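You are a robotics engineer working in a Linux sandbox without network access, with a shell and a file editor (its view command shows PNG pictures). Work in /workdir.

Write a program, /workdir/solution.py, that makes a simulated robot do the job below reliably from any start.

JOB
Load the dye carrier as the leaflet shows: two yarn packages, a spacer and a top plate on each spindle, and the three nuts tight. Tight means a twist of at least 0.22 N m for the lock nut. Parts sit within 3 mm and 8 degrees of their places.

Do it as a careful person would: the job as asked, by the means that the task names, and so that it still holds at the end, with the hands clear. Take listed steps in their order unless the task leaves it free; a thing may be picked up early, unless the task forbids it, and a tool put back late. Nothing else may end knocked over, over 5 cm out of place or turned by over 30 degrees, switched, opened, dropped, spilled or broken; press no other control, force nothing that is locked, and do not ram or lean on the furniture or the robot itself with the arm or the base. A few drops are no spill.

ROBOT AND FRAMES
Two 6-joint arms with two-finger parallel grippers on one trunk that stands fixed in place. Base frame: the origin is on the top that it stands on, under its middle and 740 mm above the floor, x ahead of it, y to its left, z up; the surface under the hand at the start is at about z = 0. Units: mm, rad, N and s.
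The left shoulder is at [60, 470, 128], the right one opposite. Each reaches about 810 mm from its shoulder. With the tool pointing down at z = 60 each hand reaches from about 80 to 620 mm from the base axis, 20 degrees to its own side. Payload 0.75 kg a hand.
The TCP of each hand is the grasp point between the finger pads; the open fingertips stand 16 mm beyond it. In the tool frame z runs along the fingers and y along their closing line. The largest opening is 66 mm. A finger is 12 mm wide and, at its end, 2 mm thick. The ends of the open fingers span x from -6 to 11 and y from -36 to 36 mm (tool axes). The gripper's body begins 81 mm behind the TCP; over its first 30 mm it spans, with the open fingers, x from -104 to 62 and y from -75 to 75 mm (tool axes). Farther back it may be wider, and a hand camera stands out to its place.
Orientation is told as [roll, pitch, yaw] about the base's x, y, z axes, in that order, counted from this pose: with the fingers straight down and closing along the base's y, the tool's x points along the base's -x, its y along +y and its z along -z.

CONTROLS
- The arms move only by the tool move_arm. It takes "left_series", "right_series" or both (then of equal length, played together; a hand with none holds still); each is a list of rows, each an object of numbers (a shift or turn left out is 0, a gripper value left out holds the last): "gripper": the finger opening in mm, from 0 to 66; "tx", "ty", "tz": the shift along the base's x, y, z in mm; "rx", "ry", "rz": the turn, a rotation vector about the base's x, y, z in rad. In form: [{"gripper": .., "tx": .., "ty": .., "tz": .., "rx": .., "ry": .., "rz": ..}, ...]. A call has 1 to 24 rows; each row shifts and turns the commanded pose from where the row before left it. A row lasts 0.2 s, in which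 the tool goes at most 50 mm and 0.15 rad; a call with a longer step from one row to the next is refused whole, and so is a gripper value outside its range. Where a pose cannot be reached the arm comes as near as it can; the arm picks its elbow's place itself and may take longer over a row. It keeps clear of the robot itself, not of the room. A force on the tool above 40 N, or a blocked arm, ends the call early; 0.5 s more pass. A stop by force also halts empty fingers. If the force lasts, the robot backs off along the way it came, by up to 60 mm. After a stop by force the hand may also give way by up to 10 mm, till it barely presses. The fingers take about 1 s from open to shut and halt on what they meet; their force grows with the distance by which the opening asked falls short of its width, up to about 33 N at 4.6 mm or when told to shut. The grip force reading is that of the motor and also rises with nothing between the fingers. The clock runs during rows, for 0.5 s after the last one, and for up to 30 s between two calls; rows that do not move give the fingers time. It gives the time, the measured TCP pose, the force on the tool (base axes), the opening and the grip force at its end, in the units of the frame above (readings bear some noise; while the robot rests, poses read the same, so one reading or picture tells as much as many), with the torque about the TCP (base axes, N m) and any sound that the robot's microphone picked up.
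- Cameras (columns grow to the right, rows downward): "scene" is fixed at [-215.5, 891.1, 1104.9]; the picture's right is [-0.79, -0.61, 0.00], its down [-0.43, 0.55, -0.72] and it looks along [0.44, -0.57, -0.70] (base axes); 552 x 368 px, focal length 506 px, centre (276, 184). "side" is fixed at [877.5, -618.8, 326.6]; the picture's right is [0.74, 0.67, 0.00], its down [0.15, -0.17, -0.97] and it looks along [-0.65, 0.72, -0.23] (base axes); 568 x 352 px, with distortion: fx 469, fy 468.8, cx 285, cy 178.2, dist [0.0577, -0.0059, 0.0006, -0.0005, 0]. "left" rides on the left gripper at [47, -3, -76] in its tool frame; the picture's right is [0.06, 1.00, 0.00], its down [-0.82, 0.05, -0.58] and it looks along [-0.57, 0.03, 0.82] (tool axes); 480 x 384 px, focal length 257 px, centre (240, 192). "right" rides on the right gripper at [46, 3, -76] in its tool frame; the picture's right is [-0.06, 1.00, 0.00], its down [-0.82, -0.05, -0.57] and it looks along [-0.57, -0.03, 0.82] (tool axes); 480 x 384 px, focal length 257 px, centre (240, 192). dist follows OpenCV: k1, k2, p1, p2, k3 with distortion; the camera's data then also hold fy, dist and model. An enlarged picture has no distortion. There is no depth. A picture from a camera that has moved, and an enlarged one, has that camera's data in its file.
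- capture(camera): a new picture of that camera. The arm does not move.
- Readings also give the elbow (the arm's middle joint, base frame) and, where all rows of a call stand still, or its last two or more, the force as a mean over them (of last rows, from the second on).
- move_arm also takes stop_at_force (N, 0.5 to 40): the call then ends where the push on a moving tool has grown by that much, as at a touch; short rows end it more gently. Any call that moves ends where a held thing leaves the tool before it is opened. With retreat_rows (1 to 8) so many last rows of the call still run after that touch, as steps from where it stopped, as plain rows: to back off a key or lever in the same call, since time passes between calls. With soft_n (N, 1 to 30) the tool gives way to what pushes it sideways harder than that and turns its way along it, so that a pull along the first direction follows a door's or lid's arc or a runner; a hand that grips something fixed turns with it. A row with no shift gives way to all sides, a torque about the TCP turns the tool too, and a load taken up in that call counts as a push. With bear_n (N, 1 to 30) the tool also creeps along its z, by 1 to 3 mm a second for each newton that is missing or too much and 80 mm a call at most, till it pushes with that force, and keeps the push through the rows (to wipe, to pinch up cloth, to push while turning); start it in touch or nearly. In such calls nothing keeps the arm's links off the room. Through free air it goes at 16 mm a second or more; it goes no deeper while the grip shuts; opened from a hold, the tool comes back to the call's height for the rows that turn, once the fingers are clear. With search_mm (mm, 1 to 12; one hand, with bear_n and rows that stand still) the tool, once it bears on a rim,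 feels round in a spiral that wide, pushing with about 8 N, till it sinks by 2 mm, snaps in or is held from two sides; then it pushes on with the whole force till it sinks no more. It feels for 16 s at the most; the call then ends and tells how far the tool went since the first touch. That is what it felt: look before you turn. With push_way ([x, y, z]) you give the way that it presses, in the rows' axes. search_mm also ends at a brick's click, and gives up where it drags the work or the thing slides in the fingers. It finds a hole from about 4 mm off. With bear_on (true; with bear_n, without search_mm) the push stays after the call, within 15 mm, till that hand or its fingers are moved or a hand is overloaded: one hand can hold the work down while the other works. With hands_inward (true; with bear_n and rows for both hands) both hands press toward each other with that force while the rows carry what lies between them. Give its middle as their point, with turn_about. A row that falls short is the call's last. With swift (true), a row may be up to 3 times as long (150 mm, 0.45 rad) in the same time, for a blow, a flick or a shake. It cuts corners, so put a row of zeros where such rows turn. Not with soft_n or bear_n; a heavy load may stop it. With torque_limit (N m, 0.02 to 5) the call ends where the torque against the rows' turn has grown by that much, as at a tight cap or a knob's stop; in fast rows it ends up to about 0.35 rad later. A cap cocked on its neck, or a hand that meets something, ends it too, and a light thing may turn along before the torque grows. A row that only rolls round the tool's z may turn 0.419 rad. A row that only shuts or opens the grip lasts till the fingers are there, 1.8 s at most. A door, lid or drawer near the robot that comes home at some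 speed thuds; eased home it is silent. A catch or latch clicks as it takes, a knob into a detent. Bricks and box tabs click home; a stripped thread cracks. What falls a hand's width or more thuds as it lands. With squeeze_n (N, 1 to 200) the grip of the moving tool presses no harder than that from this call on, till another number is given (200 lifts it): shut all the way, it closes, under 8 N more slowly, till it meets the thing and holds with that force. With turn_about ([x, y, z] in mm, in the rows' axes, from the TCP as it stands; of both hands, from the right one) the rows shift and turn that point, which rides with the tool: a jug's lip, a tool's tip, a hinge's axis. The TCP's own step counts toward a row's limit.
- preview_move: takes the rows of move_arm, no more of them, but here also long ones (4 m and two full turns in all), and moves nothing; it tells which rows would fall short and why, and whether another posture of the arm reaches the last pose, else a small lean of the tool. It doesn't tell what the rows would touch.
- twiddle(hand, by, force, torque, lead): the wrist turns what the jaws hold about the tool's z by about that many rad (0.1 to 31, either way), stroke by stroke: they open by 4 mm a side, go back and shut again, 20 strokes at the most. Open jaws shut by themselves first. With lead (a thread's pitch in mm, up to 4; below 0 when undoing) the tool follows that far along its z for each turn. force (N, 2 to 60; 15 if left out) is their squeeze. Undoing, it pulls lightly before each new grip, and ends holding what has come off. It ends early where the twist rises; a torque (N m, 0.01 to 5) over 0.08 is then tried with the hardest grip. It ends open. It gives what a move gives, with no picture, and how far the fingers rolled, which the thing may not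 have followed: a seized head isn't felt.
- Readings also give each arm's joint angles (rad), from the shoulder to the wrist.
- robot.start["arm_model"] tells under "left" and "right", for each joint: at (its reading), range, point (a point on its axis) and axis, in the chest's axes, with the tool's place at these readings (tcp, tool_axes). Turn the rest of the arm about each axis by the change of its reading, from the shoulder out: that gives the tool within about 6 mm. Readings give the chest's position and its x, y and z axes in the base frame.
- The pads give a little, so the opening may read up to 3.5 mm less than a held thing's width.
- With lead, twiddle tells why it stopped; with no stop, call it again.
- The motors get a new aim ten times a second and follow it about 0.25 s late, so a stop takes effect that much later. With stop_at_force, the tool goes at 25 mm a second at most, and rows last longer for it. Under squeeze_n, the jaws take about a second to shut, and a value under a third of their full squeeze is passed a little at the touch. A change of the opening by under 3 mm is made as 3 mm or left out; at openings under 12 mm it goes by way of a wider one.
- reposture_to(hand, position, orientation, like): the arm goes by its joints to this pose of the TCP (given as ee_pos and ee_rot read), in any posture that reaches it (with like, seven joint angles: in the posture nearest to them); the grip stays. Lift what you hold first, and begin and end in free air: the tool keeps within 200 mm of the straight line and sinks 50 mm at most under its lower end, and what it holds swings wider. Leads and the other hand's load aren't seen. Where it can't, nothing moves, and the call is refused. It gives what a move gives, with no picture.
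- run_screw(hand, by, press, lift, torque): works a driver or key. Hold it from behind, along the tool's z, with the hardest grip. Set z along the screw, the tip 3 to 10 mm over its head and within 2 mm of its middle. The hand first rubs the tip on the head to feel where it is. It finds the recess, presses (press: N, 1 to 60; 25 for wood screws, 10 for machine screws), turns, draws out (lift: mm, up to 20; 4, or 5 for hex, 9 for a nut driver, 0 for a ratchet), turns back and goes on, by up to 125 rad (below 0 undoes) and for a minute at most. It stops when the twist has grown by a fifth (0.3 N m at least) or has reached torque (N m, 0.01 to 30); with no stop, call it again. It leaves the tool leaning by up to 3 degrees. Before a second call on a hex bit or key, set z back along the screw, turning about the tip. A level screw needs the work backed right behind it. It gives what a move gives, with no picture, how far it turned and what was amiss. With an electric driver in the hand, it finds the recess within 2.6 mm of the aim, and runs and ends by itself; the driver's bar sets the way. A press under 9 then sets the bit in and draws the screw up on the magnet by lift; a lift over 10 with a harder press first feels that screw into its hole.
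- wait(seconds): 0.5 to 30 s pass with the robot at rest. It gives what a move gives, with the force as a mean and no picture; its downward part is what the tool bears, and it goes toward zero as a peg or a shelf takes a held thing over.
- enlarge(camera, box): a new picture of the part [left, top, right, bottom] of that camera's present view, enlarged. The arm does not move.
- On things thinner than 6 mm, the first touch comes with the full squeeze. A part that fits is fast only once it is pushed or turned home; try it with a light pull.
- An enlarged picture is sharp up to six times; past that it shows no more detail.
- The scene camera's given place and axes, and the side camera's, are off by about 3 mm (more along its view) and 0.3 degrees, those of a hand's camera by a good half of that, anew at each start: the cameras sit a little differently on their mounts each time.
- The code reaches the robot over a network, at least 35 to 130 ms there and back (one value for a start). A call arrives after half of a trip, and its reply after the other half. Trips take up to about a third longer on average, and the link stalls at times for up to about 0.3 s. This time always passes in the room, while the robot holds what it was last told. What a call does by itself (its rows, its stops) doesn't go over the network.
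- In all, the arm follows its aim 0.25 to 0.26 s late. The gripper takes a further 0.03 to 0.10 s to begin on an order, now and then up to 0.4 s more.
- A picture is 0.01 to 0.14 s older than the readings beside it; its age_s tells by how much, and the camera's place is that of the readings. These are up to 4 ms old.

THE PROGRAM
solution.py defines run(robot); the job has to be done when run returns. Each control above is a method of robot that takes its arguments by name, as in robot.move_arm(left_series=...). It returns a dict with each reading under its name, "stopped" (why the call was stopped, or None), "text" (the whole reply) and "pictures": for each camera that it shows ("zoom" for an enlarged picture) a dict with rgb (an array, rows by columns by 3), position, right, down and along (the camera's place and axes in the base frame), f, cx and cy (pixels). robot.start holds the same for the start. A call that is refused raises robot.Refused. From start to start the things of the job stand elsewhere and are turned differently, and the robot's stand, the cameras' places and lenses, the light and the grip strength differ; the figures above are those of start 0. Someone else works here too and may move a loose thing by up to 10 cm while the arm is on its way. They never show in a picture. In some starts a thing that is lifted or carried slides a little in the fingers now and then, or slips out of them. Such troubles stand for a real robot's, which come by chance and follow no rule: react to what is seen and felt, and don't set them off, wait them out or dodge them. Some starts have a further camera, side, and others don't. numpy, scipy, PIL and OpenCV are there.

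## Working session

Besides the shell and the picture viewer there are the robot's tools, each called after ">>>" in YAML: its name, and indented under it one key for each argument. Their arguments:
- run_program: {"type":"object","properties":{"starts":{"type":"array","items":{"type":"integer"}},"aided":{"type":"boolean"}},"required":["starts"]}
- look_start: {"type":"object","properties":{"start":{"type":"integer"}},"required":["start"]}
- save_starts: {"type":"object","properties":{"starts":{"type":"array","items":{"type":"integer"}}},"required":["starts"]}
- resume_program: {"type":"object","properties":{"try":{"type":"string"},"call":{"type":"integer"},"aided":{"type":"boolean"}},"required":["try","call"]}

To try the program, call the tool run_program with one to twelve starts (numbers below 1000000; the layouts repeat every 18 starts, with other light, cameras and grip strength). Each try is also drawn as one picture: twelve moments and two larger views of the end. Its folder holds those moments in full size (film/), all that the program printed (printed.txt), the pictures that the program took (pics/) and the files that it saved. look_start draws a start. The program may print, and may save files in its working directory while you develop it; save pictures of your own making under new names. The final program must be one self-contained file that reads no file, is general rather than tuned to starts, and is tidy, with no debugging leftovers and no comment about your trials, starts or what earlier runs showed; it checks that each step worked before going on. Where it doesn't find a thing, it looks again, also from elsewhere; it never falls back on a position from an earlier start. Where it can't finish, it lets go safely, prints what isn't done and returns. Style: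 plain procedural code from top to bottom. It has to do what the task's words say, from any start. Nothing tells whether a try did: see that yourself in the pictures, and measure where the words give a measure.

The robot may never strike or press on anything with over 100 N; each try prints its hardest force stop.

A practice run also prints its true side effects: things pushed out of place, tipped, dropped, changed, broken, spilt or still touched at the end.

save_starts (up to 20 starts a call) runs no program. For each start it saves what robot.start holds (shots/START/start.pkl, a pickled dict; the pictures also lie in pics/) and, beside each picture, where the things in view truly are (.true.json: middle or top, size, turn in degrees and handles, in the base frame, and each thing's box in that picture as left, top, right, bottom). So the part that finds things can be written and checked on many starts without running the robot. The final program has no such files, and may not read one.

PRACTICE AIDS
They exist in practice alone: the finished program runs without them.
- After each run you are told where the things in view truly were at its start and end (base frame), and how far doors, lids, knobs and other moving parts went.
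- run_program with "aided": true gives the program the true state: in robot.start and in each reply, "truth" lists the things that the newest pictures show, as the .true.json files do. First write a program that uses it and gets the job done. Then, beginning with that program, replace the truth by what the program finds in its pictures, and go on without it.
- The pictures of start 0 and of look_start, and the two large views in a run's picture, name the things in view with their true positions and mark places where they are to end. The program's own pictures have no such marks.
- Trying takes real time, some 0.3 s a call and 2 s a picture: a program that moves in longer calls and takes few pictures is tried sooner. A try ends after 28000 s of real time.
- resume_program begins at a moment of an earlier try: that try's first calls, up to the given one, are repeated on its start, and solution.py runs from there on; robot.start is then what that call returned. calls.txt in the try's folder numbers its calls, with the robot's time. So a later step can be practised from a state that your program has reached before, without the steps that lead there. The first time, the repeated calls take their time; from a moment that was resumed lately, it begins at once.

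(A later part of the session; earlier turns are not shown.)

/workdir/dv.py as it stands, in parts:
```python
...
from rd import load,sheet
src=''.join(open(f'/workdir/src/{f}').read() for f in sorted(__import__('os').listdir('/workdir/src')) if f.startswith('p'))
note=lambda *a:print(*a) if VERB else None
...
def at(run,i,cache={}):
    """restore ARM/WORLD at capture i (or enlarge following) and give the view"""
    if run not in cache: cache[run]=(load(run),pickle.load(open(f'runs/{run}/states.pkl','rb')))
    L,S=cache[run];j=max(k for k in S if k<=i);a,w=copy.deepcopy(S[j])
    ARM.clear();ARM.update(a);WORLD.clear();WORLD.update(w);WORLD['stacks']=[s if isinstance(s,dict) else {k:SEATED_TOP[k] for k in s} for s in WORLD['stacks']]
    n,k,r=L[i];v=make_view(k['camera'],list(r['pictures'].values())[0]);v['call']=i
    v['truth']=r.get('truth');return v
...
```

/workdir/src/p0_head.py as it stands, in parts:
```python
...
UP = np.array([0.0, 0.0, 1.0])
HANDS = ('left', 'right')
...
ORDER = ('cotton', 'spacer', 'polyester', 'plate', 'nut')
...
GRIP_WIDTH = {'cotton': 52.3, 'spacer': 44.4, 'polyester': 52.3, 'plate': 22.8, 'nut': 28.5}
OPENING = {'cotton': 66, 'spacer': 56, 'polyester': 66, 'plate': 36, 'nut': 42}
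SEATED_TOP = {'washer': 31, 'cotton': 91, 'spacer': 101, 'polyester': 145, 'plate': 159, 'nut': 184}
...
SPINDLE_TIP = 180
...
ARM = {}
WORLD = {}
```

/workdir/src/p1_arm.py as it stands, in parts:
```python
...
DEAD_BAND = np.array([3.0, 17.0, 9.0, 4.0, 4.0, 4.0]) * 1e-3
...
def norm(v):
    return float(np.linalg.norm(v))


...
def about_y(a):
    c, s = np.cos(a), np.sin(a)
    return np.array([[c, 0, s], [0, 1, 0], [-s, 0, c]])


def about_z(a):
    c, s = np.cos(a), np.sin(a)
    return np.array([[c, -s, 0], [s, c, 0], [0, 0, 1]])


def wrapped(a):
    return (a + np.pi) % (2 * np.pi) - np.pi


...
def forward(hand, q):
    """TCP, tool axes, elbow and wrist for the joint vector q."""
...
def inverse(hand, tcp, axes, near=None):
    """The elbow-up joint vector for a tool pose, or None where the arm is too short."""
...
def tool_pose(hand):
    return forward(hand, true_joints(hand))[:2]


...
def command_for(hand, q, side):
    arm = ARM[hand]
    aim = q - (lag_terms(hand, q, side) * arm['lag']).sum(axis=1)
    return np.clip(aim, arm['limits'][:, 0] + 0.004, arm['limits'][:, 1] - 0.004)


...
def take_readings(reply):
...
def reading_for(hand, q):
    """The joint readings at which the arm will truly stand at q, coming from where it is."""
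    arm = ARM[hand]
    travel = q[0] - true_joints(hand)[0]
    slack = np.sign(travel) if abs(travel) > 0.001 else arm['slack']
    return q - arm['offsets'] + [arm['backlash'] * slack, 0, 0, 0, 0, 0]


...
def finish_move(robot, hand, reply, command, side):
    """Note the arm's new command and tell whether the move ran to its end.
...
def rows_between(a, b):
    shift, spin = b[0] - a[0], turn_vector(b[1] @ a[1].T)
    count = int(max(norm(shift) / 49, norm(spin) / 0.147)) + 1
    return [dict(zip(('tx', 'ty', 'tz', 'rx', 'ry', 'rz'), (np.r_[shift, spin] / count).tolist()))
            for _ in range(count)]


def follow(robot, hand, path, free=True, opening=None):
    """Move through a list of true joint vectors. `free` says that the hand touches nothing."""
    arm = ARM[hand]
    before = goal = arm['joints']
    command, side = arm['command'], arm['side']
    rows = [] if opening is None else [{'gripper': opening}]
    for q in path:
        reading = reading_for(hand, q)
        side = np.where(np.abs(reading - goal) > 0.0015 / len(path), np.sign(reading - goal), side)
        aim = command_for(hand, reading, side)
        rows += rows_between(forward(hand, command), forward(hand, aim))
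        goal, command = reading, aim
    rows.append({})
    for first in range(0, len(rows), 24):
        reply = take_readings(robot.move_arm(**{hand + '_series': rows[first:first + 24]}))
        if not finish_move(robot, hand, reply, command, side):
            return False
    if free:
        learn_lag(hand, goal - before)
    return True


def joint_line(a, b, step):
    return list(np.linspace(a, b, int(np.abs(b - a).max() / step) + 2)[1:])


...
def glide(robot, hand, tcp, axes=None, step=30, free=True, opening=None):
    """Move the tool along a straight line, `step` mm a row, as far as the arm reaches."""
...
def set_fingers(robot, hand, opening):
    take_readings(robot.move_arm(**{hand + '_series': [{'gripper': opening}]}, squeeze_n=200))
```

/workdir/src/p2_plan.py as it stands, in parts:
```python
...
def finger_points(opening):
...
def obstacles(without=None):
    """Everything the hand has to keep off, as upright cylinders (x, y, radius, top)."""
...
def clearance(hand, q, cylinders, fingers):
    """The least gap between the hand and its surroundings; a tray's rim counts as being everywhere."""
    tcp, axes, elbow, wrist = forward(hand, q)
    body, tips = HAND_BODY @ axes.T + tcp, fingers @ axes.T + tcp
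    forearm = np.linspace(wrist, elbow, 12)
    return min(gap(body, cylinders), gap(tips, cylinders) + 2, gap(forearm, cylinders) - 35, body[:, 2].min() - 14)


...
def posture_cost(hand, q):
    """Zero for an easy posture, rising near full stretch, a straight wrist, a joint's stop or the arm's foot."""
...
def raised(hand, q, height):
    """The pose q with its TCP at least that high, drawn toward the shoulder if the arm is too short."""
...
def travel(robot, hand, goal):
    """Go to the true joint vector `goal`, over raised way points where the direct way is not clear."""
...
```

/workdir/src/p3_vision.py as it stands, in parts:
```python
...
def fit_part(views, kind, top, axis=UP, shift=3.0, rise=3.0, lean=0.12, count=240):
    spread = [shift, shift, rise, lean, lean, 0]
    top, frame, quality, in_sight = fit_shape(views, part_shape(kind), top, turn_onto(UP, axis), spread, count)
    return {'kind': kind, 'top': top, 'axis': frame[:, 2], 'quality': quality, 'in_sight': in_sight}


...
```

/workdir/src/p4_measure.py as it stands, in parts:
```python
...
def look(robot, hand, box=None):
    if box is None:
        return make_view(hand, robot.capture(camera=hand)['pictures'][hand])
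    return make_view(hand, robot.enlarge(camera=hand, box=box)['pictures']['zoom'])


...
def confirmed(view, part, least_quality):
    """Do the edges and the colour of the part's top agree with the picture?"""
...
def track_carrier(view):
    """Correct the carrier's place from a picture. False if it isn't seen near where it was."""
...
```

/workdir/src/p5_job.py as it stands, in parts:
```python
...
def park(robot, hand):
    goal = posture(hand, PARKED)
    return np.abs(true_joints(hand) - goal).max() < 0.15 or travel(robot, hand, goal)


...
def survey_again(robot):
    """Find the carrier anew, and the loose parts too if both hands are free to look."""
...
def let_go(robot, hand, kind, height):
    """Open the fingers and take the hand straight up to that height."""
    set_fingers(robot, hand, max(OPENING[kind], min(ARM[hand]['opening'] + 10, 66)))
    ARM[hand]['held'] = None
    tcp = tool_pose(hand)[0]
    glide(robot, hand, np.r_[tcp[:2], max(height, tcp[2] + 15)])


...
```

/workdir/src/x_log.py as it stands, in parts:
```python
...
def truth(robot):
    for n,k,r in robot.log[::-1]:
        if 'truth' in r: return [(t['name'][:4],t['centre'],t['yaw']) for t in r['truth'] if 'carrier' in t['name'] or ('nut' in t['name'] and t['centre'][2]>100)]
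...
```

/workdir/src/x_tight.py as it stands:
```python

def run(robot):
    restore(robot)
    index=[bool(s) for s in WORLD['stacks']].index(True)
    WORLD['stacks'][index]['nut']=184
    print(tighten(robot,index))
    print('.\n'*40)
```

>>> resume_program:
  try: "016_start33"
  call: 155
  aided: true

```text
start 33: the program ran to its end; ended at 312 s after 65 calls; force stops 0; side effects: none; picture: runs/020_start33/film.png
truly, at the start (base frame, mm): dye carrier middle [422.0, -15.0, 90.0], turned -92.0 degrees; cotton package middle [445.0, 333.0, 35.0], turned -90.0 degrees; spacer middle [407.0, -186.0, 10.0], turned -89.0 degrees; polyester package middle [213.0, 390.0, 22.0], turned -136.0 degrees; top plate middle [489.0, -184.0, 12.0], turned -89.0 degrees; cotton package middle [283.0, 245.0, 35.0], turned -37.0 degrees; spacer middle [408.0, -266.0, 10.0], turned -89.0 degrees; polyester package middle [445.0, 250.0, 27.0], turned -90.0 degrees; top plate middle [490.0, -264.0, 12.0], turned -89.0 degrees; cotton package middle [445.0, 167.0, 35.0], turned -90.0 degrees; spacer middle [410.0, -346.0, 10.0], turned -89.0 degrees; polyester package middle [369.0, 169.0, 27.0], turned -176.0 degrees; top plate middle [492.0, -344.0, 12.0], turned -89.0 degrees; lock nut middle [294.0, -191.0, 13.0], turned -27.0 degrees; lock nut middle [242.0, -282.0, 8.0], turned 2.0 degrees; lock nut middle [174.0, -306.0, 8.0], turned 96.0 degrees
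truly, at the end (base frame, mm): dye carrier middle [424.0, -17.0, 90.0], turned -89.0 degrees; cotton package middle [482.0, -17.0, 62.0], turned -56.0 degrees; spacer middle [483.0, -17.0, 97.0], turned -107.0 degrees; polyester package middle [213.0, 390.0, 22.0], turned -136.0 degrees; top plate middle [483.0, -17.0, 153.0], turned -53.0 degrees; cotton package middle [282.0, 245.0, 35.0], turned -37.0 degrees; spacer middle [409.0, -266.0, 10.0], turned -89.0 degrees; polyester package middle [482.0, -17.0, 124.0], turned -59.0 degrees; top plate middle [491.0, -264.0, 12.0], turned -89.0 degrees; cotton package middle [444.0, 168.0, 35.0], turned -90.0 degrees; spacer middle [410.0, -346.0, 10.0], turned -89.0 degrees; polyester package middle [368.0, 169.0, 27.0], turned -176.0 degrees; top plate middle [492.0, -344.0, 12.0], turned -89.0 degrees; lock nut middle [295.0, -191.0, 13.0], turned -27.0 degrees; lock nut middle [482.0, -17.0, 175.0], turned -82.0 degrees; lock nut middle [174.0, -306.0, 8.0], turned 96.0 degrees
 -0.64  -4.66 -11.19   3.38   4.38   2.6 ] [-0.16  0.21  6.74] 0.01 [-1.  -0.9 -0.1] 42.00 0.10
 37 282   carrier [0.54 0.33 0.  ] -0.08 0.49
open (array([-2.33,  1.04, 17.15]), np.float64(0.6493938807027649)) [('dye ', [424.0, -17.0, 90.0], -89.0), ('lock', [482.0, -17.0, 176.0], 29.0)]
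 39 285   carrier [0.   0.27 0.  ] -0.02 0.47
-2.83 [-2.15  0.43 17.05] 0.63 [ 0.38 -0.17 -0.3 ] 29.5 0.01 [('dye ', [424.0, -17.0, 90.0], -89.0), ('lock', [482.0, -17.0, 176.0], 29.0)]
 41 286   carrier [-0.54 -0.74  0.  ] -0.14 0.50
-2.34 [-4.1   1.39 17.43] 0.55 [ 2.   -0.88  0.36] 30.1 0.04 [('dye ', [424.0, -17.0, 90.0], -89.0), ('lock', [482.0, -17.0, 176.0], 2.0)]
 43 288   carrier [-0.47  0.83  0.  ] -0.36 0.39
-1.84 [-5.07 -1.14 15.58] 0.46 [ 2.57 -3.88 -2.5 ] 27.4 0.07 [('dye ', [424.0, -17.0, 90.0], -89.0), ('lock', [482.0, -17.0, 176.0], -18.0)]
VARIANT 9 4 right 24.000000000000004 [ 0.82  0.82  0.49  0.02  1.41 -0.05]
 45 290 travel right 2 75.07
 49 294   carrier [ 0.33 -1.89  0.  ] 0.36 0.53
 49 294   fit nut [491.07  -4.11 179.55] [-0. -0.  1.] 0.64 0.99
 51 296   carrier [0.77 0.98 0.  ] 0.29 0.51
 51 296   fit nut [491.53  -3.27 179.85] [ 0. -0.  1.] 0.66 0.80
 53 301   roll [-0.62 -3.04 10.05 -1.04 -6.49 -7.4 ] [ 0.42 -0.44 -1.28] 0.03 [-0.8  1.2 -0.8] 41.50 0.00
 54 303   roll [ -0.62  -5.04  15.05   0.96 -12.49  -1.4 ] [ 0.44  0.16 -1.38] -0.02 [ 0.5  0.1 -2.3] 41.50 0.00
 55 303   carrier [0.38 0.04 0.  ] -0.23 0.51
open (array([-0.03, -0.17,  7.66]), np.float64(0.6030951122257485)) [('dye ', [424.0, -17.0, 90.0], -89.0), ('lock', [482.0, -17.0, 176.0], -18.0)]
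 57 305   carrier [0.02 0.43 0.  ] 0.04 0.48
-2.83 [-1.05  0.12  9.96] 0.61 [0.37 0.41 2.77] 30.0 0.04 [('dye ', [424.0, -17.0, 90.0], -89.0), ('lock', [482.0, -17.0, 176.0], -18.0)]
 59 307   carrier [-1.15 -0.87  0.  ] -0.09 0.46
-2.34 [-1.3   0.23  9.53] 0.46 [ 0.02 -0.56  2.16] 30.4 0.07 [('dye ', [424.0, -17.0, 90.0], -89.0), ('lock', [482.0, -17.0, 175.0], -45.0)]
 61 308   carrier [-0.5   0.99  0.  ] -0.24 0.40
-1.84 [-2.56 -0.62  9.49] 0.51 [ 0.29 -1.22  1.66] 30.4 0.07 [('dye ', [424.0, -17.0, 90.0], -89.0), ('lock', [482.0, -17.0, 175.0], -71.0)]
 63 310   carrier [0.5  0.15 0.  ] 0.28 0.46
-1.35 [-8.61 -0.08 10.55] 0.53 [ 3.82 -5.63  1.93] 30.3 0.09 [('dye ', [424.0, -17.0, 90.0], -89.0), ('lock', [482.0, -17.0, 175.0], -81.0)]
.
.
.
.
.
.
.
.
.
.
.
.
.
.
.
.
.
.
.
.
.
.
.
.
.
.
.
.
.
.
.
.
.
.
.
.
.
.
.
.
.
.
.
.
.
.
.
.
.
.
.
.
.
.
.
.
.
.
.
.
.
.
.
.
.
.
.
.
.
.

cpu 11.137043449
```

```bash
cd /workdir; grep -v '^\.$' runs/020_start33/printed.txt | grep -v -E 'fit nut|  carrier' | cut -c1-200
```

```text
restored ('016_start33', 155)
VARIANT 6 10 right 24.000000000000004 [ 0.82  0.83  0.48  0.02  1.42 -0.06]
  9 252   roll [ 0.28 -3.86  3.13 -0.58  6.27 -9.4 ] [-1.19 -1.18  0.78] -0.00 [-5.2 -6.2 -2.3] 41.90 0.10
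 10 253   roll [ 2.28 -2.86 -6.87 -1.58  9.27 11.6 ] [-1.62 -0.07  3.6 ] -0.00 [-3.3 -3.6 -2.2] 41.90 0.10
open (array([0.64, 1.36, 9.92]), np.float64(0.6181805356820375)) [('dye ', [424.0, -17.0, 90.0], -89.0), ('lock', [482.0, -17.0, 176.0], 175.0)]
-2.83 [0.38 0.59 9.04] 0.59 [ 0.73 -0.18 -0.84] 29.7 0.02 [('dye ', [424.0, -17.0, 90.0], -89.0), ('lock', [482.0, -17.0, 176.0], 176.0)]
-2.34 [-0.17 -0.02  9.42] 0.46 [ 0.95  0.06 -0.4 ] 29.8 0.06 [('dye ', [424.0, -17.0, 90.0], -89.0), ('lock', [482.0, -17.0, 176.0], 155.0)]
-1.84 [-0.43 -0.21  8.66] 0.48 [ 1.29  0.43 -1.19] 29.5 0.04 [('dye ', [424.0, -17.0, 90.0], -89.0), ('lock', [482.0, -17.0, 176.0], 128.0)]
-1.35 [-0.64 -1.74  5.33] 0.48 [ 1.   -0.46 -5.46] 29.2 0.07 [('dye ', [424.0, -17.0, 90.0], -89.0), ('lock', [482.0, -17.0, 176.0], 101.0)]
-0.84 [-2.47 -0.7   5.91] 0.52 [ 2.2   0.25 -4.62] 29.2 0.10 [('dye ', [424.0, -17.0, 90.0], -89.0), ('lock', [482.0, -17.0, 176.0], 76.0)]
-0.34 [-5.11 -0.97  4.46] 0.49 [ 0.54 -0.95 -7.36] 28.1 0.09 [('dye ', [424.0, -17.0, 90.0], -89.0), ('lock', [482.0, -17.0, 176.0], 54.0)]
0.16 [-7.05  0.14  2.2 ] 0.58 [ -0.79  -0.85 -10.26] 27.1 0.05 [('dye ', [424.0, -17.0, 90.0], -89.0), ('lock', [482.0, -17.0, 176.0], 29.0)]
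VARIANT 11 10 right 24.000000000000004 [ 0.82  0.83  0.46  0.02  1.43 -0.05]
 27 268 travel right 2 90.90
 35 280   roll [  1.36  -4.66  -9.19   1.38   5.38 -14.4 ] [-1.06  0.53  5.91] 0.01 [-1.5 -1.2 -1. ] 42.00 0.00
 36 282   roll [ -0.64  -4.66 -11.19   3.38   4.38   2.6 ] [-0.16  0.21  6.74] 0.01 [-1.  -0.9 -0.1] 42.00 0.10
open (array([-2.33,  1.04, 17.15]), np.float64(0.6493938807027649)) [('dye ', [424.0, -17.0, 90.0], -89.0), ('lock', [482.0, -17.0, 176.0], 29.0)]
-2.83 [-2.15  0.43 17.05] 0.63 [ 0.38 -0.17 -0.3 ] 29.5 0.01 [('dye ', [424.0, -17.0, 90.0], -89.0), ('lock', [482.0, -17.0, 176.0], 29.0)]
-2.34 [-4.1   1.39 17.43] 0.55 [ 2.   -0.88  0.36] 30.1 0.04 [('dye ', [424.0, -17.0, 90.0], -89.0), ('lock', [482.0, -17.0, 176.0], 2.0)]
-1.84 [-5.07 -1.14 15.58] 0.46 [ 2.57 -3.88 -2.5 ] 27.4 0.07 [('dye ', [424.0, -17.0, 90.0], -89.0), ('lock', [482.0, -17.0, 176.0], -18.0)]
VARIANT 9 4 right 24.000000000000004 [ 0.82  0.82  0.49  0.02  1.41 -0.05]
 45 290 travel right 2 75.07
 53 301   roll [-0.62 -3.04 10.05 -1.04 -6.49 -7.4 ] [ 0.42 -0.44 -1.28] 0.03 [-0.8  1.2 -0.8] 41.50 0.00
 54 303   roll [ -0.62  -5.04  15.05   0.96 -12.49  -1.4 ] [ 0.44  0.16 -1.38] -0.02 [ 0.5  0.1 -2.3] 41.50 0.00
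open (array([-0.03, -0.17,  7.66]), np.float64(0.6030951122257485)) [('dye ', [424.0, -17.0, 90.0], -89.0), ('lock', [482.0, -17.0, 176.0], -18.0)]
-2.83 [-1.05  0.12  9.96] 0.61 [0.37 0.41 2.77] 30.0 0.04 [('dye ', [424.0, -17.0, 90.0], -89.0), ('lock', [482.0, -17.0, 176.0], -18.0)]
-2.34 [-1.3   0.23  9.53] 0.46 [ 0.02 -0.56  2.16] 30.4 0.07 [('dye ', [424.0, -17.0, 90.0], -89.0), ('lock', [482.0, -17.0, 175.0], -45.0)]
-1.84 [-2.56 -0.62  9.49] 0.51 [ 0.29 -1.22  1.66] 30.4 0.07 [('dye ', [424.0, -17.0, 90.0], -89.0), ('lock', [482.0, -17.0, 175.0], -71.0)]
-1.35 [-8.61 -0.08 10.55] 0.53 [ 3.82 -5.63  1.93] 30.3 0.09 [('dye ', [424.0, -17.0, 90.0], -89.0), ('lock', [482.0, -17.0, 175.0], -81.0)]

cpu 11.137043449
```

```bash
cd /workdir; cat > src/p6_nuts.py <<'E'


# ---------------------------------------------------------------- tightening the nuts
# Where the hand can stand upright over a nut, the wrist rolls right round. Farther out the hand has
# to lean; it then swings about the nut's axis in shorter strokes, so that the pads need not slip.

NUT_HOME = 174.5
FULL_ROLL = 2.9
AIMED_TWIST = 0.38


def turning_pose(plan, swing):
    """The joint vector with the nut's knurl between the pads and the hand swung round by `swing`, or None."""
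    index, tilt, heading = plan['index'], plan['tilt'], plan['heading']
    if plan['span'] < FULL_ROLL:
        tilt, heading = np.arcsin(np.sin(tilt) / np.cos(swing)), heading + swing
    axes = about_z(heading) @ about_y(np.pi - tilt)
    knurl = np.r_[WORLD['spindles'][index], WORLD['stacks'][index]['nut'] - 5]
    q = inverse(plan['hand'], knurl - 6 * axes[:, 2], axes)
    return q if q is None or plan['span'] < FULL_ROLL else np.r_[q[:5], -swing]


def plan_turning(index):
    """The most upright way to turn a nut, or None."""
    cylinders, fingers = obstacles(), finger_points(OPENING['nut'])
    cylinders = cylinders[np.hypot(*(cylinders[:, :2] - WORLD['spindles'][index]).T) > 1]
    best = (np.inf, None)
    for tilt in np.radians([0, 1.5, 3, *range(6, 38, 2)]):
        span = FULL_ROLL if tilt < 0.06 else np.arctan(0.33 / np.sin(tilt))
        for hand in HANDS:
            for heading in np.radians(np.arange(0, 360 if tilt else 1, 10)):
                plan = {'hand': hand, 'index': index, 'tilt': tilt, 'heading': heading, 'span': span}
                way = [turning_pose(plan, swing) for swing in np.linspace(-span, span, 9)]
                cost = 100 * tilt + 0.5 * max(posture_cost(hand, q) for q in way)
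                if (cost < best[0] and np.abs(np.diff(way, axis=0)).max() < 1
                        and all(clearance(hand, q, cylinders, fingers) > 10 for q in way)):
                    best = (cost, plan)
    return best[1]


def measure_nut(view, index):
    """Find the carrier and how high the nut stands on its spindle. False if either isn't seen."""
    if not track_carrier(view):
        return False
    stack = WORLD['stacks'][index]
    top = np.r_[WORLD['spindles'][index], stack['nut']]
    fit = max((fit_part([view], 'nut', top, UP, 0.4, rise, 0.003) for rise in (1.5, 5)), key=lambda fit: fit['quality'])
    if not confirmed(view, fit, 0.3):
        return False
    stack['nut'] = fit['top'][2]
    return True


def reach_nut(robot, plan):
    """Bring the open fingers down round the nut, swung back for a stroke."""
    hand = plan['hand']
    if not travel(robot, hand, raised(hand, turning_pose(plan, plan['span']), 245)):
        return False
    set_fingers(robot, hand, 66)
    for back, step in ((24, 30), (0, 9)):
        seen = measure_nut(look(robot, hand), plan['index'])
        q = turning_pose(plan, plan['span'])
        if not seen or q is None:
            return False
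        tcp, axes = forward(hand, q)[:2]
        glide(robot, hand, tcp - back * axes[:, 2], axes, step)
    plan.update(trim=np.zeros(6), swing=plan['span'])
    return True


def roll_wrist(robot, plan, q, opening, **options):
    """Set the fingers, ease the command toward the joint vector q and roll the tool to q's last angle.

    Rolling shakes the joints out of their friction, so the command makes up for the sag alone.
    """
    hand = plan['hand']
    arm, goal = ARM[hand], reading_for(hand, q)
    neutral = command_for(hand, goal, np.zeros(6))
    plan['trim'] = np.clip(plan['trim'] + 0.3 * (goal - arm['joints']), -DEAD_BAND, DEAD_BAND)
    command = np.r_[(neutral + plan['trim'])[:5], arm['command'][5]]
    rows = [{'gripper': opening}] + rows_between(forward(hand, arm['command']), forward(hand, command))
    count = int(abs(neutral[5] - command[5]) / 0.41) + 1
    spin = forward(hand, command)[1][:, 2] * (neutral[5] - command[5]) / count
    rows += [dict(zip(('rx', 'ry', 'rz'), spin.tolist()))] * count
    reply = take_readings(robot.move_arm(**{hand + '_series': rows}, **options))
    return finish_move(robot, hand, reply, np.r_[command[:5], neutral[5]], np.zeros(6))


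def stroke(robot, plan, swing, opening, **options):
    """Set the fingers and turn the hand about the nut as far as `swing`. False if it is stopped on the way."""
    hand = plan['hand']
    path = [turning_pose(plan, angle) for angle in joint_line(plan['swing'], swing, 0.12)]
    if any(q is None for q in path):
        return False
    if plan['span'] == FULL_ROLL:
        arrived = roll_wrist(robot, plan, path[-1], opening, **options)
    else:
        arrived = follow(robot, hand, path, opening > 0, opening, **options)
        closing = tool_pose(hand)[1][:, 1]
        swing = wrapped(np.arctan2(-closing[0], closing[1]) - plan['heading'])
    plan['swing'] = np.clip(swing, -plan['span'], plan['span'])
    note('  stroke', swing, nut_offset(plan), twist(hand), ARM[hand]['force'], ARM[hand]['opening'])
    return arrived


def nut_offset(plan):
    """How far the nut is from its place between the pads, along the tool's axes."""
    tcp, axes = tool_pose(plan['hand'])
    knurl = np.r_[WORLD['spindles'][plan['index']], WORLD['stacks'][plan['index']]['nut'] - 5]
    return (knurl - tcp) @ axes - (0, 0, 6)


def centre_on_nut(robot, plan):
    """Look at the nut and make sure that the open fingers stand round it."""
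    if not measure_nut(look(robot, plan['hand']), plan['index']):
        return False
    for allowed in ((2.5, 3.5, 5), (3, 4, 5.5), (3.5, 5, 6)):
        q = turning_pose(plan, plan['swing'])
        note('  offset', nut_offset(plan), truth(robot))
        if (np.abs(nut_offset(plan)) < allowed).all():
            return True
        if q is not None and norm(nut_offset(plan)) < 12:
            glide(robot, plan['hand'], *forward(plan['hand'], q)[:2], free=False)
    return False


def twist(hand):
    """The torque that the hand puts on the nut: the mean of the reading about z and of the wrist roll's own."""
    torque, along = ARM[hand]['torque'], tool_pose(hand)[1][:, 2]
    return (torque[2] + torque @ along / along[2]) / 2


def pull_tight(robot, plan):
    """With the hardest grip, turn the nut about its own axis in small steps. True if it bears the twist."""
    hand, twists = plan['hand'], []
    arm = ARM[hand]
    set_fingers(robot, hand, 0)
    while len(twists) < 10 and max(twists, default=0) < AIMED_TWIST and abs(arm['opening'] - GRIP_WIDTH['nut']) < 2:
        tcp, axes = forward(hand, arm['command'])[:2]
        command = inverse(hand, tcp, about_z(-0.03) @ axes, arm['command'])
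        if command is None:
            break
        reply = take_readings(robot.move_arm(**{hand + '_series': [{'rz': -0.03}]}))
        if not finish_move(robot, hand, reply, command, np.zeros(6)):
            break
        twists.append(twist(hand))
        plan['swing'] -= 0.03
        note('  twist', twists[-1], arm['torque'], arm['force'], arm['opening'], nut_offset(plan))
    return max(twists, default=0) >= AIMED_TWIST or sum(value > 0.3 for value in twists) > 2


def screw_down(robot, plan):
    """Run the nut down stroke by stroke and pull it tight. False if the hand has to come at it anew."""
    for _ in range(int(30 / plan['span']) + 2):
        if not centre_on_nut(robot, plan):
            return False
        if not stroke(robot, plan, -plan['span'], 0, squeeze_n=20, torque_limit=0.17):
            stroke(robot, plan, 0.15, OPENING['nut'])
            if not centre_on_nut(robot, plan):
                return False
            if WORLD['stacks'][plan['index']]['nut'] < NUT_HOME + 2 and pull_tight(robot, plan):
                return True
        stroke(robot, plan, plan['span'], OPENING['nut'])
    return False


def tighten(robot, index):
    for _ in range(5):
        plan = plan_turning(index)
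        note('TIGHTEN', plan)
        if plan and park(robot, HANDS[plan['hand'] == 'left']) and reach_nut(robot, plan):
            tight = screw_down(robot, plan)
            let_go(robot, plan['hand'], 'nut', SPINDLE_TIP + 40)
            if tight:
                return True
            if measure_nut(look(robot, plan['hand']), index):
                continue
        survey_again(robot)
    return False
E
python3 - <<'E'
def sub(f,a,b):
    s=open('/workdir/src/'+f).read(); assert a in s,(f,a); open('/workdir/src/'+f,'w').write(s.replace(a,b))
sub('p1_arm.py',"def follow(robot, hand, path, free=True, opening=None):","def follow(robot, hand, path, free=True, opening=None, **options):")
sub('p1_arm.py',"rows[first:first + 24]}))","rows[first:first + 24]}, **options))")
E
cat > t_turn.py <<'E'
from dv import *
for run,c in (('016_start33',155),('016_start30',329),('016_start23',322),('016_start18',159)):
    at(run,c)
    for s in WORLD['stacks']: s.update({k:SEATED_TOP[k] for k in ORDER})
    WORLD['loose']=[]
    for i in range(3):
        t=time.time();p=plan_turning(i);print(run,i,p,round(time.time()-t,1))
        if p and p['span']<2: print(np.array([turning_pose(p,s) for s in np.linspace(p['span'],-p['span'],5)]))
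E
OMP_NUM_THREADS=1 python3 t_turn.py; ./build.sh x_state.py x_tight.py
```

```text
016_start33 0 {'hand': 'left', 'index': 0, 'tilt': np.float64(0.026179938779914945), 'heading': np.float64(5.410520681182422), 'span': 2.9} 1.6
016_start33 1 {'hand': 'right', 'index': 1, 'tilt': np.float64(0.0), 'heading': np.float64(0.0), 'span': 2.9} 1.6
016_start33 2 {'hand': 'right', 'index': 2, 'tilt': np.float64(0.4537856055185257), 'heading': np.float64(0.8726646259971648), 'span': np.float64(0.6452822576607213)} 1.0
[[ 0.69  0.81  0.57  0.42  1.37 -0.83]
 [ 0.76  0.78  0.59  0.2   1.34 -0.44]
 [ 0.82  0.76  0.61  0.03  1.32 -0.06]
 [ 0.87  0.75  0.64 -0.15  1.3   0.33]
 [ 0.94  0.75  0.68 -0.38  1.28  0.74]]
016_start30 0 {'hand': 'left', 'index': 0, 'tilt': np.float64(0.0), 'heading': np.float64(0.0), 'span': 2.9} 2.6
016_start30 1 {'hand': 'right', 'index': 1, 'tilt': np.float64(0.17453292519943295), 'heading': np.float64(2.792526803190927), 'span': np.float64(1.0864039065176199)} 1.4
[[ 1.25  0.51  1.04  0.2   1.93 -2.59]
 [ 1.26  0.32  1.29  0.18  1.63 -2.08]
 [ 1.26  0.24  1.4   0.18  1.49 -1.55]
 [ 1.26  0.17  1.51  0.17  1.35 -1.02]
 [ 1.26  0.03  1.74  0.19  1.04 -0.51]]
016_start30 2 {'hand': 'right', 'index': 2, 'tilt': np.float64(0.0), 'heading': np.float64(0.0), 'span': 2.9} 1.3
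016_start23 0 {'hand': 'left', 'index': 0, 'tilt': np.float64(0.026179938779914945), 'heading': np.float64(5.410520681182422), 'span': 2.9} 0.9
016_start23 1 {'hand': 'right', 'index': 1, 'tilt': np.float64(0.0), 'heading': np.float64(0.0), 'span': 2.9} 1.1
016_start23 2 {'hand': 'right', 'index': 2, 'tilt': np.float64(0.3490658503988659), 'heading': np.float64(0.8726646259971648), 'span': np.float64(0.7675134886244549)} 0.6
[[ 0.69  0.82  0.52  0.4   1.51 -0.91]
 [ 0.76  0.79  0.54  0.18  1.48 -0.48]
 [ 0.81  0.77  0.56  0.02  1.46 -0.06]
 [ 0.87  0.76  0.59 -0.14  1.44  0.37]
 [ 0.94  0.75  0.64 -0.36  1.41  0.83]]
016_start18 0 {'hand': 'left', 'index': 0, 'tilt': np.float64(0.0), 'heading': np.float64(0.0), 'span': 2.9} 1.0
016_start18 1 {'hand': 'left', 'index': 1, 'tilt': np.float64(0.0), 'heading': np.float64(0.0), 'span': 2.9} 1.2
016_start18 2 {'hand': 'right', 'index': 2, 'tilt': np.float64(0.0), 'heading': np.float64(0.0), 'span': 2.9} 1.4
```

>>> resume_program:
  try: "016_start33"
  call: 155
  aided: true

```text
start 33: the program ran to its end; ended at 677 s after 214 calls; force stops 0; side effects: none; picture: runs/021_start33/film.png
truly, at the start (base frame, mm): dye carrier middle [422.0, -15.0, 90.0], turned -92.0 degrees; cotton package middle [445.0, 333.0, 35.0], turned -90.0 degrees; spacer middle [407.0, -186.0, 10.0], turned -89.0 degrees; polyester package middle [213.0, 390.0, 22.0], turned -136.0 degrees; top plate middle [489.0, -184.0, 12.0], turned -89.0 degrees; cotton package middle [283.0, 245.0, 35.0], turned -37.0 degrees; spacer middle [408.0, -266.0, 10.0], turned -89.0 degrees; polyester package middle [445.0, 250.0, 27.0], turned -90.0 degrees; top plate middle [490.0, -264.0, 12.0], turned -89.0 degrees; cotton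 package middle [445.0, 167.0, 35.0], turned -90.0 degrees; spacer middle [410.0, -346.0, 10.0], turned -89.0 degrees; polyester package middle [369.0, 169.0, 27.0], turned -176.0 degrees; top plate middle [492.0, -344.0, 12.0], turned -89.0 degrees; lock nut middle [294.0, -191.0, 13.0], turned -27.0 degrees; lock nut middle [242.0, -282.0, 8.0], turned 2.0 degrees; lock nut middle [174.0, -306.0, 8.0], turned 96.0 degrees
truly, at the end (base frame, mm): dye carrier middle [426.0, -22.0, 90.0], turned -94.0 degrees; cotton package middle [484.0, -26.0, 62.0], turned -61.0 degrees; spacer middle [484.0, -26.0, 97.0], turned -114.0 degrees; polyester package middle [213.0, 390.0, 22.0], turned -136.0 degrees; top plate middle [484.0, -26.0, 153.0], turned -62.0 degrees; cotton package middle [282.0, 245.0, 35.0], turned -37.0 degrees; spacer middle [409.0, -266.0, 10.0], turned -89.0 degrees; polyester package middle [483.0, -26.0, 124.0], turned -67.0 degrees; top plate middle [491.0, -264.0, 12.0], turned -89.0 degrees; cotton package middle [444.0, 168.0, 35.0], turned -90.0 degrees; spacer middle [410.0, -346.0, 10.0], turned -89.0 degrees; polyester package middle [368.0, 169.0, 27.0], turned -176.0 degrees; top plate middle [492.0, -344.0, 12.0], turned -89.0 degrees; lock nut middle [295.0, -191.0, 13.0], turned -27.0 degrees; lock nut middle [484.0, -26.0, 167.0], turned 155.0 degrees; lock nut middle [174.0, -306.0, 8.0], turned 96.0 degrees
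2 -5.3] 28.60
190 638   stroke 0.68 [-1.08  0.13 -1.09] -0.04 [-9.5 -7.3 -4.1] 41.70
191 638   carrier [ 0.16 -0.18  0.  ] 0.02 0.43
191 638   fit nut [492.53 -10.81 174.57] [-0.  0.  1.] 0.37 0.91
191 638   offset [-0.87 -0.04 -1.07] [('dye ', [426.0, -22.0, 90.0], -94.0), ('lock', [484.0, -26.0, 168.0], -4.0)]
192 643   stroke -0.69 [-1.43  2.07 -1.32] 0.05 [ 2.9  0.  -4.5] 29.20
193 647   stroke 0.68 [-0.75  0.39 -0.59] -0.05 [-9.1 -7.3 -2.7] 42.10
194 647   carrier [-0.01  0.32  0.  ] 0.01 0.44
194 647   fit nut [492.59 -10.4  174.2 ] [0. 0. 1.] 0.34 0.84
194 647   offset [-0.83  0.4  -0.11] [('dye ', [426.0, -22.0, 90.0], -94.0), ('lock', [484.0, -26.0, 168.0], -80.0)]
195 652   stroke -0.69 [-0.03  3.29 -0.71] -0.02 [ 3.3  2.7 -0.2] 28.60
196 655   stroke 0.68 [-0.06  0.14  0.03] -0.00 [-9.8 -7.8 -3.6] 41.70
197 655   carrier [0.02 0.05 0.  ] -0.05 0.44
197 655   fit nut [492.84 -10.49 173.95] [0. 0. 1.] 0.34 0.89
197 655   offset [0.07 0.12 0.24] [('dye ', [426.0, -22.0, 90.0], -94.0), ('lock', [484.0, -26.0, 168.0], -157.0)]
198 662 STOP right stopped in row 10 (right hand): the torque grew by the amount asked; the commanded pose is now the measured one []
199 663   stroke -0.25 [-0.44  1.31 -1.71] 0.07 [-2.1 -3.7 -2.9] 28.90
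200 665   stroke 0.15 [-1.05 -1.11 -1.66] -0.05 [-5.7 -5.3 -1.9] 41.90
201 665   carrier [-0.06 -1.09  0.  ] -0.52 0.38
201 665   fit nut [492.26 -12.13 172.82] [ 0. -0.  1.] 0.38 0.93
201 665   offset [ 0.71 -1.87 -1.21] [('dye ', [426.0, -22.0, 90.0], -94.0), ('lock', [484.0, -26.0, 167.0], 162.0)]
203 668   twist 0.32 [ 0.06 -0.25  0.28] [-8.4 -8.7 -0.1] 28.50 [ 0.33  0.16 -1.37]
204 668   twist 0.28 [-0.03 -0.22  0.24] [-6.4 -7.5 -0.3] 28.50 [ 0.72  0.23 -1.03]
205 669   twist 0.30 [-0.17 -0.03  0.27] [-1.  -1.5  6.7] 28.50 [ 0.17 -0.11 -1.37]
206 670   twist 0.29 [-0.19 -0.02  0.26] [ 1.1 -1.1 10.3] 28.50 [ 0.07  0.95 -1.83]
207 671   twist 0.30 [-0.24 -0.06  0.26] [ 0.7 -0.8  7.2] 28.30 [ 0.47  0.93 -1.89]
208 672   twist 0.28 [-0.24 -0.02  0.24] [ 3.5  2.1 11.4] 28.30 [ 0.47  1.14 -1.96]
209 672   twist 0.32 [ 0.08 -0.12  0.31] [-3.9 -5.   0.1] 28.50 [ 0.91  0.77 -2.37]
210 673   twist 0.32 [ 0.09 -0.15  0.31] [-3.8 -4.8  0.1] 28.50 [ 1.06  0.19 -1.82]
211 674   twist 0.33 [-0.06  0.02  0.32] [ 0.5 -1.   4. ] 28.50 [ 0.92  1.05 -1.21]
212 675   twist 0.28 [ 0.08 -0.14  0.27] [-3.6 -5.4 -0.4] 28.50 [ 1.43  1.05 -1.22]
True
.
.
.
.
.
.
.
.
.
.
.
.
.
.
.
.
.
.
.
.
.
.
.
.
.
.
.
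.
.
.
.
.
.
.
.
.
.
.
.
.

cpu 103.062273011
```

```bash
cd /workdir; grep -v '^\.$' runs/021_start33/printed.txt | grep -v -E 'fit nut|  carrier|flat|seen' | cut -c1-170 | head -150
```

```text
restored ('016_start33', 155)
  1 242 TIGHTEN {'hand': 'right', 'index': 2, 'tilt': np.float64(0.4537856055185257), 'heading': np.float64(0.8726646259971648), 'span': np.float64(0.6452822576607213)}
  9 252   offset [1.75 0.36 1.28] [('dye ', [424.0, -17.0, 90.0], -89.0), ('lock', [482.0, -17.0, 176.0], 175.0)]
 10 257   stroke -0.65 [0.12 2.07 0.5 ] -0.00 [ 4.6  3.  -4.2] 29.10
 11 261   stroke 0.65 [ 0.03 -0.06  0.91] -0.01 [-7.9 -7.4 -2.7] 42.10
 12 261   offset [1.04 0.36 0.77] [('dye ', [424.0, -18.0, 90.0], -90.0), ('lock', [482.0, -18.0, 176.0], 103.0)]
 13 266   stroke -0.65 [-0.88  2.07 -0.32] 0.01 [1.6 2.5 6.3] 28.60
 14 269   stroke 0.64 [-0.21 -0.13  0.46] -0.02 [-8.2 -5.5 -2.3] 41.70
 15 269   offset [0.59 0.27 0.74] [('dye ', [424.0, -18.0, 90.0], -90.0), ('lock', [482.0, -18.0, 176.0], 27.0)]
 16 274   stroke -0.66 [ 0.57  2.87 -0.22] 0.03 [-5.8 -8.6  1.6] 28.80
 17 277   stroke 0.65 [ 0.4  -0.32  1.18] -0.06 [-10.2  -7.1  -2.9] 41.90
 18 277   offset [ 0.87 -0.87  1.16] [('dye ', [425.0, -19.0, 90.0], -91.0), ('lock', [483.0, -19.0, 175.0], -46.0)]
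 19 282   stroke -0.65 [-0.23  2.52  0.52] 0.00 [0.3 1.6 4.2] 28.80
 20 285   stroke 0.64 [ 1.44 -0.03  2.27] -0.02 [-5.5 -5.3 -1.9] 41.90
 21 285   offset [2.33 0.09 2.47] [('dye ', [425.0, -19.0, 90.0], -91.0), ('lock', [483.0, -19.0, 175.0], -114.0)]
 22 289   stroke -0.65 [-0.63  2.1   1.37] 0.06 [-2.1 -2.7  4.1] 28.60
 23 293   stroke 0.64 [-0.64  0.57  2.37] -0.06 [-3.9 -2.4 -0.7] 41.70
 24 293   offset [0.13 0.12 1.86] [('dye ', [425.0, -19.0, 90.0], -91.0), ('lock', [483.0, -20.0, 175.0], 177.0)]
 25 298   stroke -0.66 [-1.38  1.79 -0.09] 0.04 [-4.2 -5.9  1.1] 29.10
 26 301   stroke 0.64 [-0.56 -1.65  0.89] -0.05 [-4.2 -2.4  0.3] 42.10
 27 301   offset [-0.08 -1.66  0.64] [('dye ', [425.0, -19.0, 90.0], -91.0), ('lock', [483.0, -21.0, 175.0], 104.0)]
 28 306   stroke -0.65 [-1.2   0.93  0.45] 0.02 [-4.6 -5.2  1.1] 28.60
 29 309   stroke 0.65 [-0.97  0.75  2.07] -0.01 [-4.5 -3.3 -1.1] 41.50
 30 309   offset [-0.59  0.79  2.28] [('dye ', [425.0, -19.0, 90.0], -91.0), ('lock', [483.0, -21.0, 174.0], 29.0)]
 31 314   stroke -0.66 [-0.56  2.82  0.9 ] 0.09 [-5.9 -7.9  3.3] 28.80
 32 317   stroke 0.64 [ 0.13 -1.08  0.31] -0.05 [-7.1 -5.5 -2.7] 41.90
 33 317   offset [ 1.07 -1.49 -0.16] [('dye ', [425.0, -20.0, 90.0], -92.0), ('lock', [483.0, -22.0, 174.0], -46.0)]
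 34 321   stroke -0.65 [-0.28  1.65  0.13] 0.04 [-4.8 -5.3  3.8] 28.80
 35 325   stroke 0.65 [-0.66  0.16 -0.36] -0.05 [-9.2 -6.6 -4. ] 41.90
 36 325   offset [-0.37  0.05 -0.11] [('dye ', [425.0, -20.0, 90.0], -92.0), ('lock', [483.0, -22.0, 174.0], -114.0)]
 37 329   stroke -0.66 [-1.38  1.32 -1.87] 0.07 [-4.9 -7.3  1.3] 28.60
 38 332   stroke 0.64 [-0.35  0.38  0.13] -0.05 [-9.9 -7.3 -3.3] 41.70
 39 332   offset [-0.35  0.31  0.41] [('dye ', [425.0, -20.0, 90.0], -92.0), ('lock', [483.0, -22.0, 173.0], 176.0)]
 40 337   stroke -0.66 [-0.7   2.33 -0.92] 0.01 [ 0.8 -0.1  6.5] 29.10
 41 340   stroke 0.65 [-0.31 -1.48 -1.26] -0.00 [-9.7 -8.  -4.5] 42.10
 42 340   offset [ 0.04 -1.42 -1.28] [('dye ', [425.0, -20.0, 90.0], -92.0), ('lock', [483.0, -22.0, 173.0], 103.0)]
 43 344   stroke -0.66 [-0.34  2.31 -1.38] 0.07 [-3.8 -6.1  1.5] 28.60
 44 348   stroke 0.64 [ 0.41  0.36 -0.39] -0.04 [-10.3  -7.1  -3.4] 41.70
 45 348   offset [0.99 0.53 0.21] [('dye ', [425.0, -20.0, 90.0], -92.0), ('lock', [483.0, -23.0, 173.0], 26.0)]
 46 352   stroke -0.66 [ 0.47  3.08 -1.66] -0.02 [ 0.1 -2.5  2.5] 28.80
 47 356   stroke 0.64 [1.04 0.03 1.2 ] -0.03 [-7.8 -5.7 -1.7] 41.90
 48 356   offset [ 1.38 -0.13  1.15] [('dye ', [426.0, -21.0, 90.0], -92.0), ('lock', [484.0, -23.0, 172.0], -47.0)]
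 49 360   stroke -0.66 [-0.74  2.18 -0.42] 0.09 [ 0.2 -0.6  3.7] 28.90
 50 364   stroke 0.65 [-0.42  0.25  0.08] -0.05 [-10.1  -7.7  -3.5] 41.90
 51 364   offset [-0.27  0.15  0.11] [('dye ', [426.0, -21.0, 90.0], -92.0), ('lock', [484.0, -23.0, 172.0], -115.0)]
 52 368   stroke -0.66 [-0.02  1.53  0.37] 0.08 [-4.5 -5.6  3.1] 28.60
 53 372   stroke 0.65 [ 0.3  -0.25  0.24] -0.01 [-7.7 -4.7 -2.4] 41.70
 54 372   offset [ 0.5  -0.21  0.4 ] [('dye ', [426.0, -21.0, 90.0], -92.0), ('lock', [484.0, -23.0, 172.0], 176.0)]
 55 376   stroke -0.66 [-0.56  1.6  -0.64] -0.04 [1.5 1.3 2.8] 29.20
 56 380   stroke 0.64 [-0.28 -0.64  0.19] -0.04 [-10.1  -7.1  -4.1] 42.10
 57 380   offset [-0.24 -0.61  0.53] [('dye ', [426.0, -21.0, 90.0], -92.0), ('lock', [484.0, -23.0, 172.0], 102.0)]
 58 384   stroke -0.66 [-0.29  2.41 -0.93] 0.07 [-5.5 -7.8  2.5] 28.60
 59 388   stroke 0.65 [ 2.14 -0.05 -0.02] -0.05 [-7.2 -4.6 -1.7] 41.70
 60 388   offset [2.43 0.08 0.25] [('dye ', [426.0, -21.0, 90.0], -92.0), ('lock', [484.0, -23.0, 171.0], 26.0)]
 61 392   stroke -0.66 [-0.2   2.64 -3.02] 0.07 [-0.1 -1.4  2.8] 28.80
 62 396   stroke 0.64 [ 0.12 -0.72  0.4 ] -0.04 [-7.  -5.3 -1.7] 41.90
 63 396   offset [ 0.35 -0.76  0.59] [('dye ', [426.0, -21.0, 90.0], -92.0), ('lock', [484.0, -23.0, 171.0], -47.0)]
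 64 401   stroke -0.66 [-0.07  2.52 -0.6 ] 0.03 [-5.  -7.4  2.1] 28.90
 65 404   stroke 0.65 [-1.13 -0.24  0.66] -0.03 [-9.  -6.5 -3. ] 41.90
 66 404   offset [-0.91 -0.51  0.73] [('dye ', [426.0, -21.0, 90.0], -92.0), ('lock', [484.0, -23.0, 171.0], -116.0)]
 67 409   stroke -0.66 [ 0.1   2.86 -0.34] 0.06 [-6.  -7.3  3.7] 28.60
 68 412   stroke 0.65 [-0.58  0.59 -0.76] -0.07 [-9.2 -6.7 -3. ] 41.70
 69 412   offset [-0.23  0.66 -0.74] [('dye ', [426.0, -21.0, 90.0], -93.0), ('lock', [484.0, -24.0, 170.0], 172.0)]
 70 416   stroke -0.66 [0.24 2.79 0.38] 0.01 [-1.9 -3.4  4. ] 28.90
 71 420   stroke 0.65 [ 0.31 -0.72 -0.47] -0.07 [-7.3 -5.1 -1.4] 41.90
113 460 again [433.59 -11.25   0.  ] 2.06 0.49
113 460 TIGHTEN {'hand': 'right', 'index': 2, 'tilt': np.float64(0.4188790204786391), 'heading': np.float64(0.8726646259971648), 'span': np.float64(0.6816148963552024)}
121 501   offset [-5.87 -1.05 -6.36] [('dye ', [426.0, -21.0, 90.0], -93.0), ('lock', [484.0, -25.0, 170.0], 93.0)]
122 502   offset [-4.48 -1.01 -7.05] [('dye ', [426.0, -21.0, 90.0], -93.0), ('lock', [484.0, -25.0, 170.0], 93.0)]
123 503   offset [-4.51 -0.47 -7.06] [('dye ', [426.0, -21.0, 90.0], -93.0), ('lock', [484.0, -25.0, 170.0], 93.0)]
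127 506 travel right 2 64.09
165 544 again [433.67 -11.2    0.  ] 2.06 0.48
165 544 TIGHTEN {'hand': 'right', 'index': 2, 'tilt': np.float64(0.4188790204786391), 'heading': np.float64(0.8726646259971648), 'span': np.float64(0.6816148963552024)}
173 585   offset [-2.28  0.04 -3.13] [('dye ', [426.0, -21.0, 90.0], -93.0), ('lock', [484.0, -25.0, 170.0], 93.0)]
174 590   stroke -0.69 [-4.71  2.69 -7.56] 0.06 [  2.1  -0.8 -10.4] 26.60
175 594   stroke 0.68 [-1.63  0.46 -0.95] -0.05 [-9.3 -5.9 -2.3] 41.50
176 594   offset [-1.88  0.39 -0.63] [('dye ', [426.0, -22.0, 90.0], -93.0), ('lock', [484.0, -25.0, 170.0], 19.0)]
177 599   stroke -0.69 [-1.97  3.1  -3.08] -0.00 [2.1 2.7 4.7] 28.60
178 603   stroke 0.68 [-0.74  0.23 -0.29] -0.07 [-7.9 -4.5 -2. ] 41.70
179 603   offset [ 0.02  0.48 -0.29] [('dye ', [426.0, -22.0, 90.0], -93.0), ('lock', [484.0, -25.0, 169.0], -58.0)]
180 608   stroke -0.69 [-0.37  2.02 -0.73] 0.04 [ 4.6  3.9 -3.7] 28.80
181 612   stroke 0.67 [0.48 0.23 0.4 ] -0.07 [-3.2 -2.1  0.6] 41.90
182 612   offset [1.39 0.43 0.57] [('dye ', [426.0, -22.0, 90.0], -93.0), ('lock', [484.0, -25.0, 169.0], -138.0)]
183 616   stroke -0.69 [0.33 2.61 0.13] 0.02 [ 0.6 -3.2 -9.5] 29.20
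184 620   stroke 0.68 [ 0.72 -0.23  0.99] -0.03 [-5.9 -4.3 -0.9] 42.10
185 620   offset [ 0.22 -0.37  1.45] [('dye ', [426.0, -22.0, 90.0], -94.0), ('lock', [484.0, -26.0, 169.0], 148.0)]
186 625   stroke -0.69 [-0.13  3.17 -0.49] 0.05 [ -2.   -4.2 -10.4] 28.60
187 629   stroke 0.69 [-0.74 -0.15 -0.46] -0.04 [-7.9 -5.5 -3.1] 41.70
188 629   offset [-0.43 -0.05 -0.28] [('dye ', [426.0, -22.0, 90.0], -94.0), ('lock', [484.0, -26.0, 168.0], 69.0)]
189 634   stroke -0.68 [-1.12  2.53 -1.3 ] 0.02 [ 4.6  2.2 -5.3] 28.60
190 638   stroke 0.68 [-1.08  0.13 -1.09] -0.04 [-9.5 -7.3 -4.1] 41.70
191 638   offset [-0.87 -0.04 -1.07] [('dye ', [426.0, -22.0, 90.0], -94.0), ('lock', [484.0, -26.0, 168.0], -4.0)]
192 643   stroke -0.69 [-1.43  2.07 -1.32] 0.05 [ 2.9  0.  -4.5] 29.20
193 647   stroke 0.68 [-0.75  0.39 -0.59] -0.05 [-9.1 -7.3 -2.7] 42.10
194 647   offset [-0.83  0.4  -0.11] [('dye ', [426.0, -22.0, 90.0], -94.0), ('lock', [484.0, -26.0, 168.0], -80.0)]
195 652   stroke -0.69 [-0.03  3.29 -0.71] -0.02 [ 3.3  2.7 -0.2] 28.60
196 655   stroke 0.68 [-0.06  0.14  0.03] -0.00 [-9.8 -7.8 -3.6] 41.70
197 655   offset [0.07 0.12 0.24] [('dye ', [426.0, -22.0, 90.0], -94.0), ('lock', [484.0, -26.0, 168.0], -157.0)]
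198 662 STOP right stopped in row 10 (right hand): the torque grew by the amount asked; the commanded pose is now the measured one []
199 663   stroke -0.25 [-0.44  1.31 -1.71] 0.07 [-2.1 -3.7 -2.9] 28.90
200 665   stroke 0.15 [-1.05 -1.11 -1.66] -0.05 [-5.7 -5.3 -1.9] 41.90
201 665   offset [ 0.71 -1.87 -1.21] [('dye ', [426.0, -22.0, 90.0], -94.0), ('lock', [484.0, -26.0, 167.0], 162.0)]
203 668   twist 0.32 [ 0.06 -0.25  0.28] [-8.4 -8.7 -0.1] 28.50 [ 0.33  0.16 -1.37]
204 668   twist 0.28 [-0.03 -0.22  0.24] [-6.4 -7.5 -0.3] 28.50 [ 0.72  0.23 -1.03]
205 669   twist 0.30 [-0.17 -0.03  0.27] [-1.  -1.5  6.7] 28.50 [ 0.17 -0.11 -1.37]
206 670   twist 0.29 [-0.19 -0.02  0.26] [ 1.1 -1.1 10.3] 28.50 [ 0.07  0.95 -1.83]
207 671   twist 0.30 [-0.24 -0.06  0.26] [ 0.7 -0.8  7.2] 28.30 [ 0.47  0.93 -1.89]
208 672   twist 0.28 [-0.24 -0.02  0.24] [ 3.5  2.1 11.4] 28.30 [ 0.47  1.14 -1.96]
209 672   twist 0.32 [ 0.08 -0.12  0.31] [-3.9 -5.   0.1] 28.50 [ 0.91  0.77 -2.37]
210 673   twist 0.32 [ 0.09 -0.15  0.31] [-3.8 -4.8  0.1] 28.50 [ 1.06  0.19 -1.82]
211 674   twist 0.33 [-0.06  0.02  0.32] [ 0.5 -1.   4. ] 28.50 [ 0.92  1.05 -1.21]
212 675   twist 0.28 [ 0.08 -0.14  0.27] [-3.6 -5.4 -0.4] 28.50 [ 1.43  1.05 -1.22]
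True

cpu 103.062273011
```

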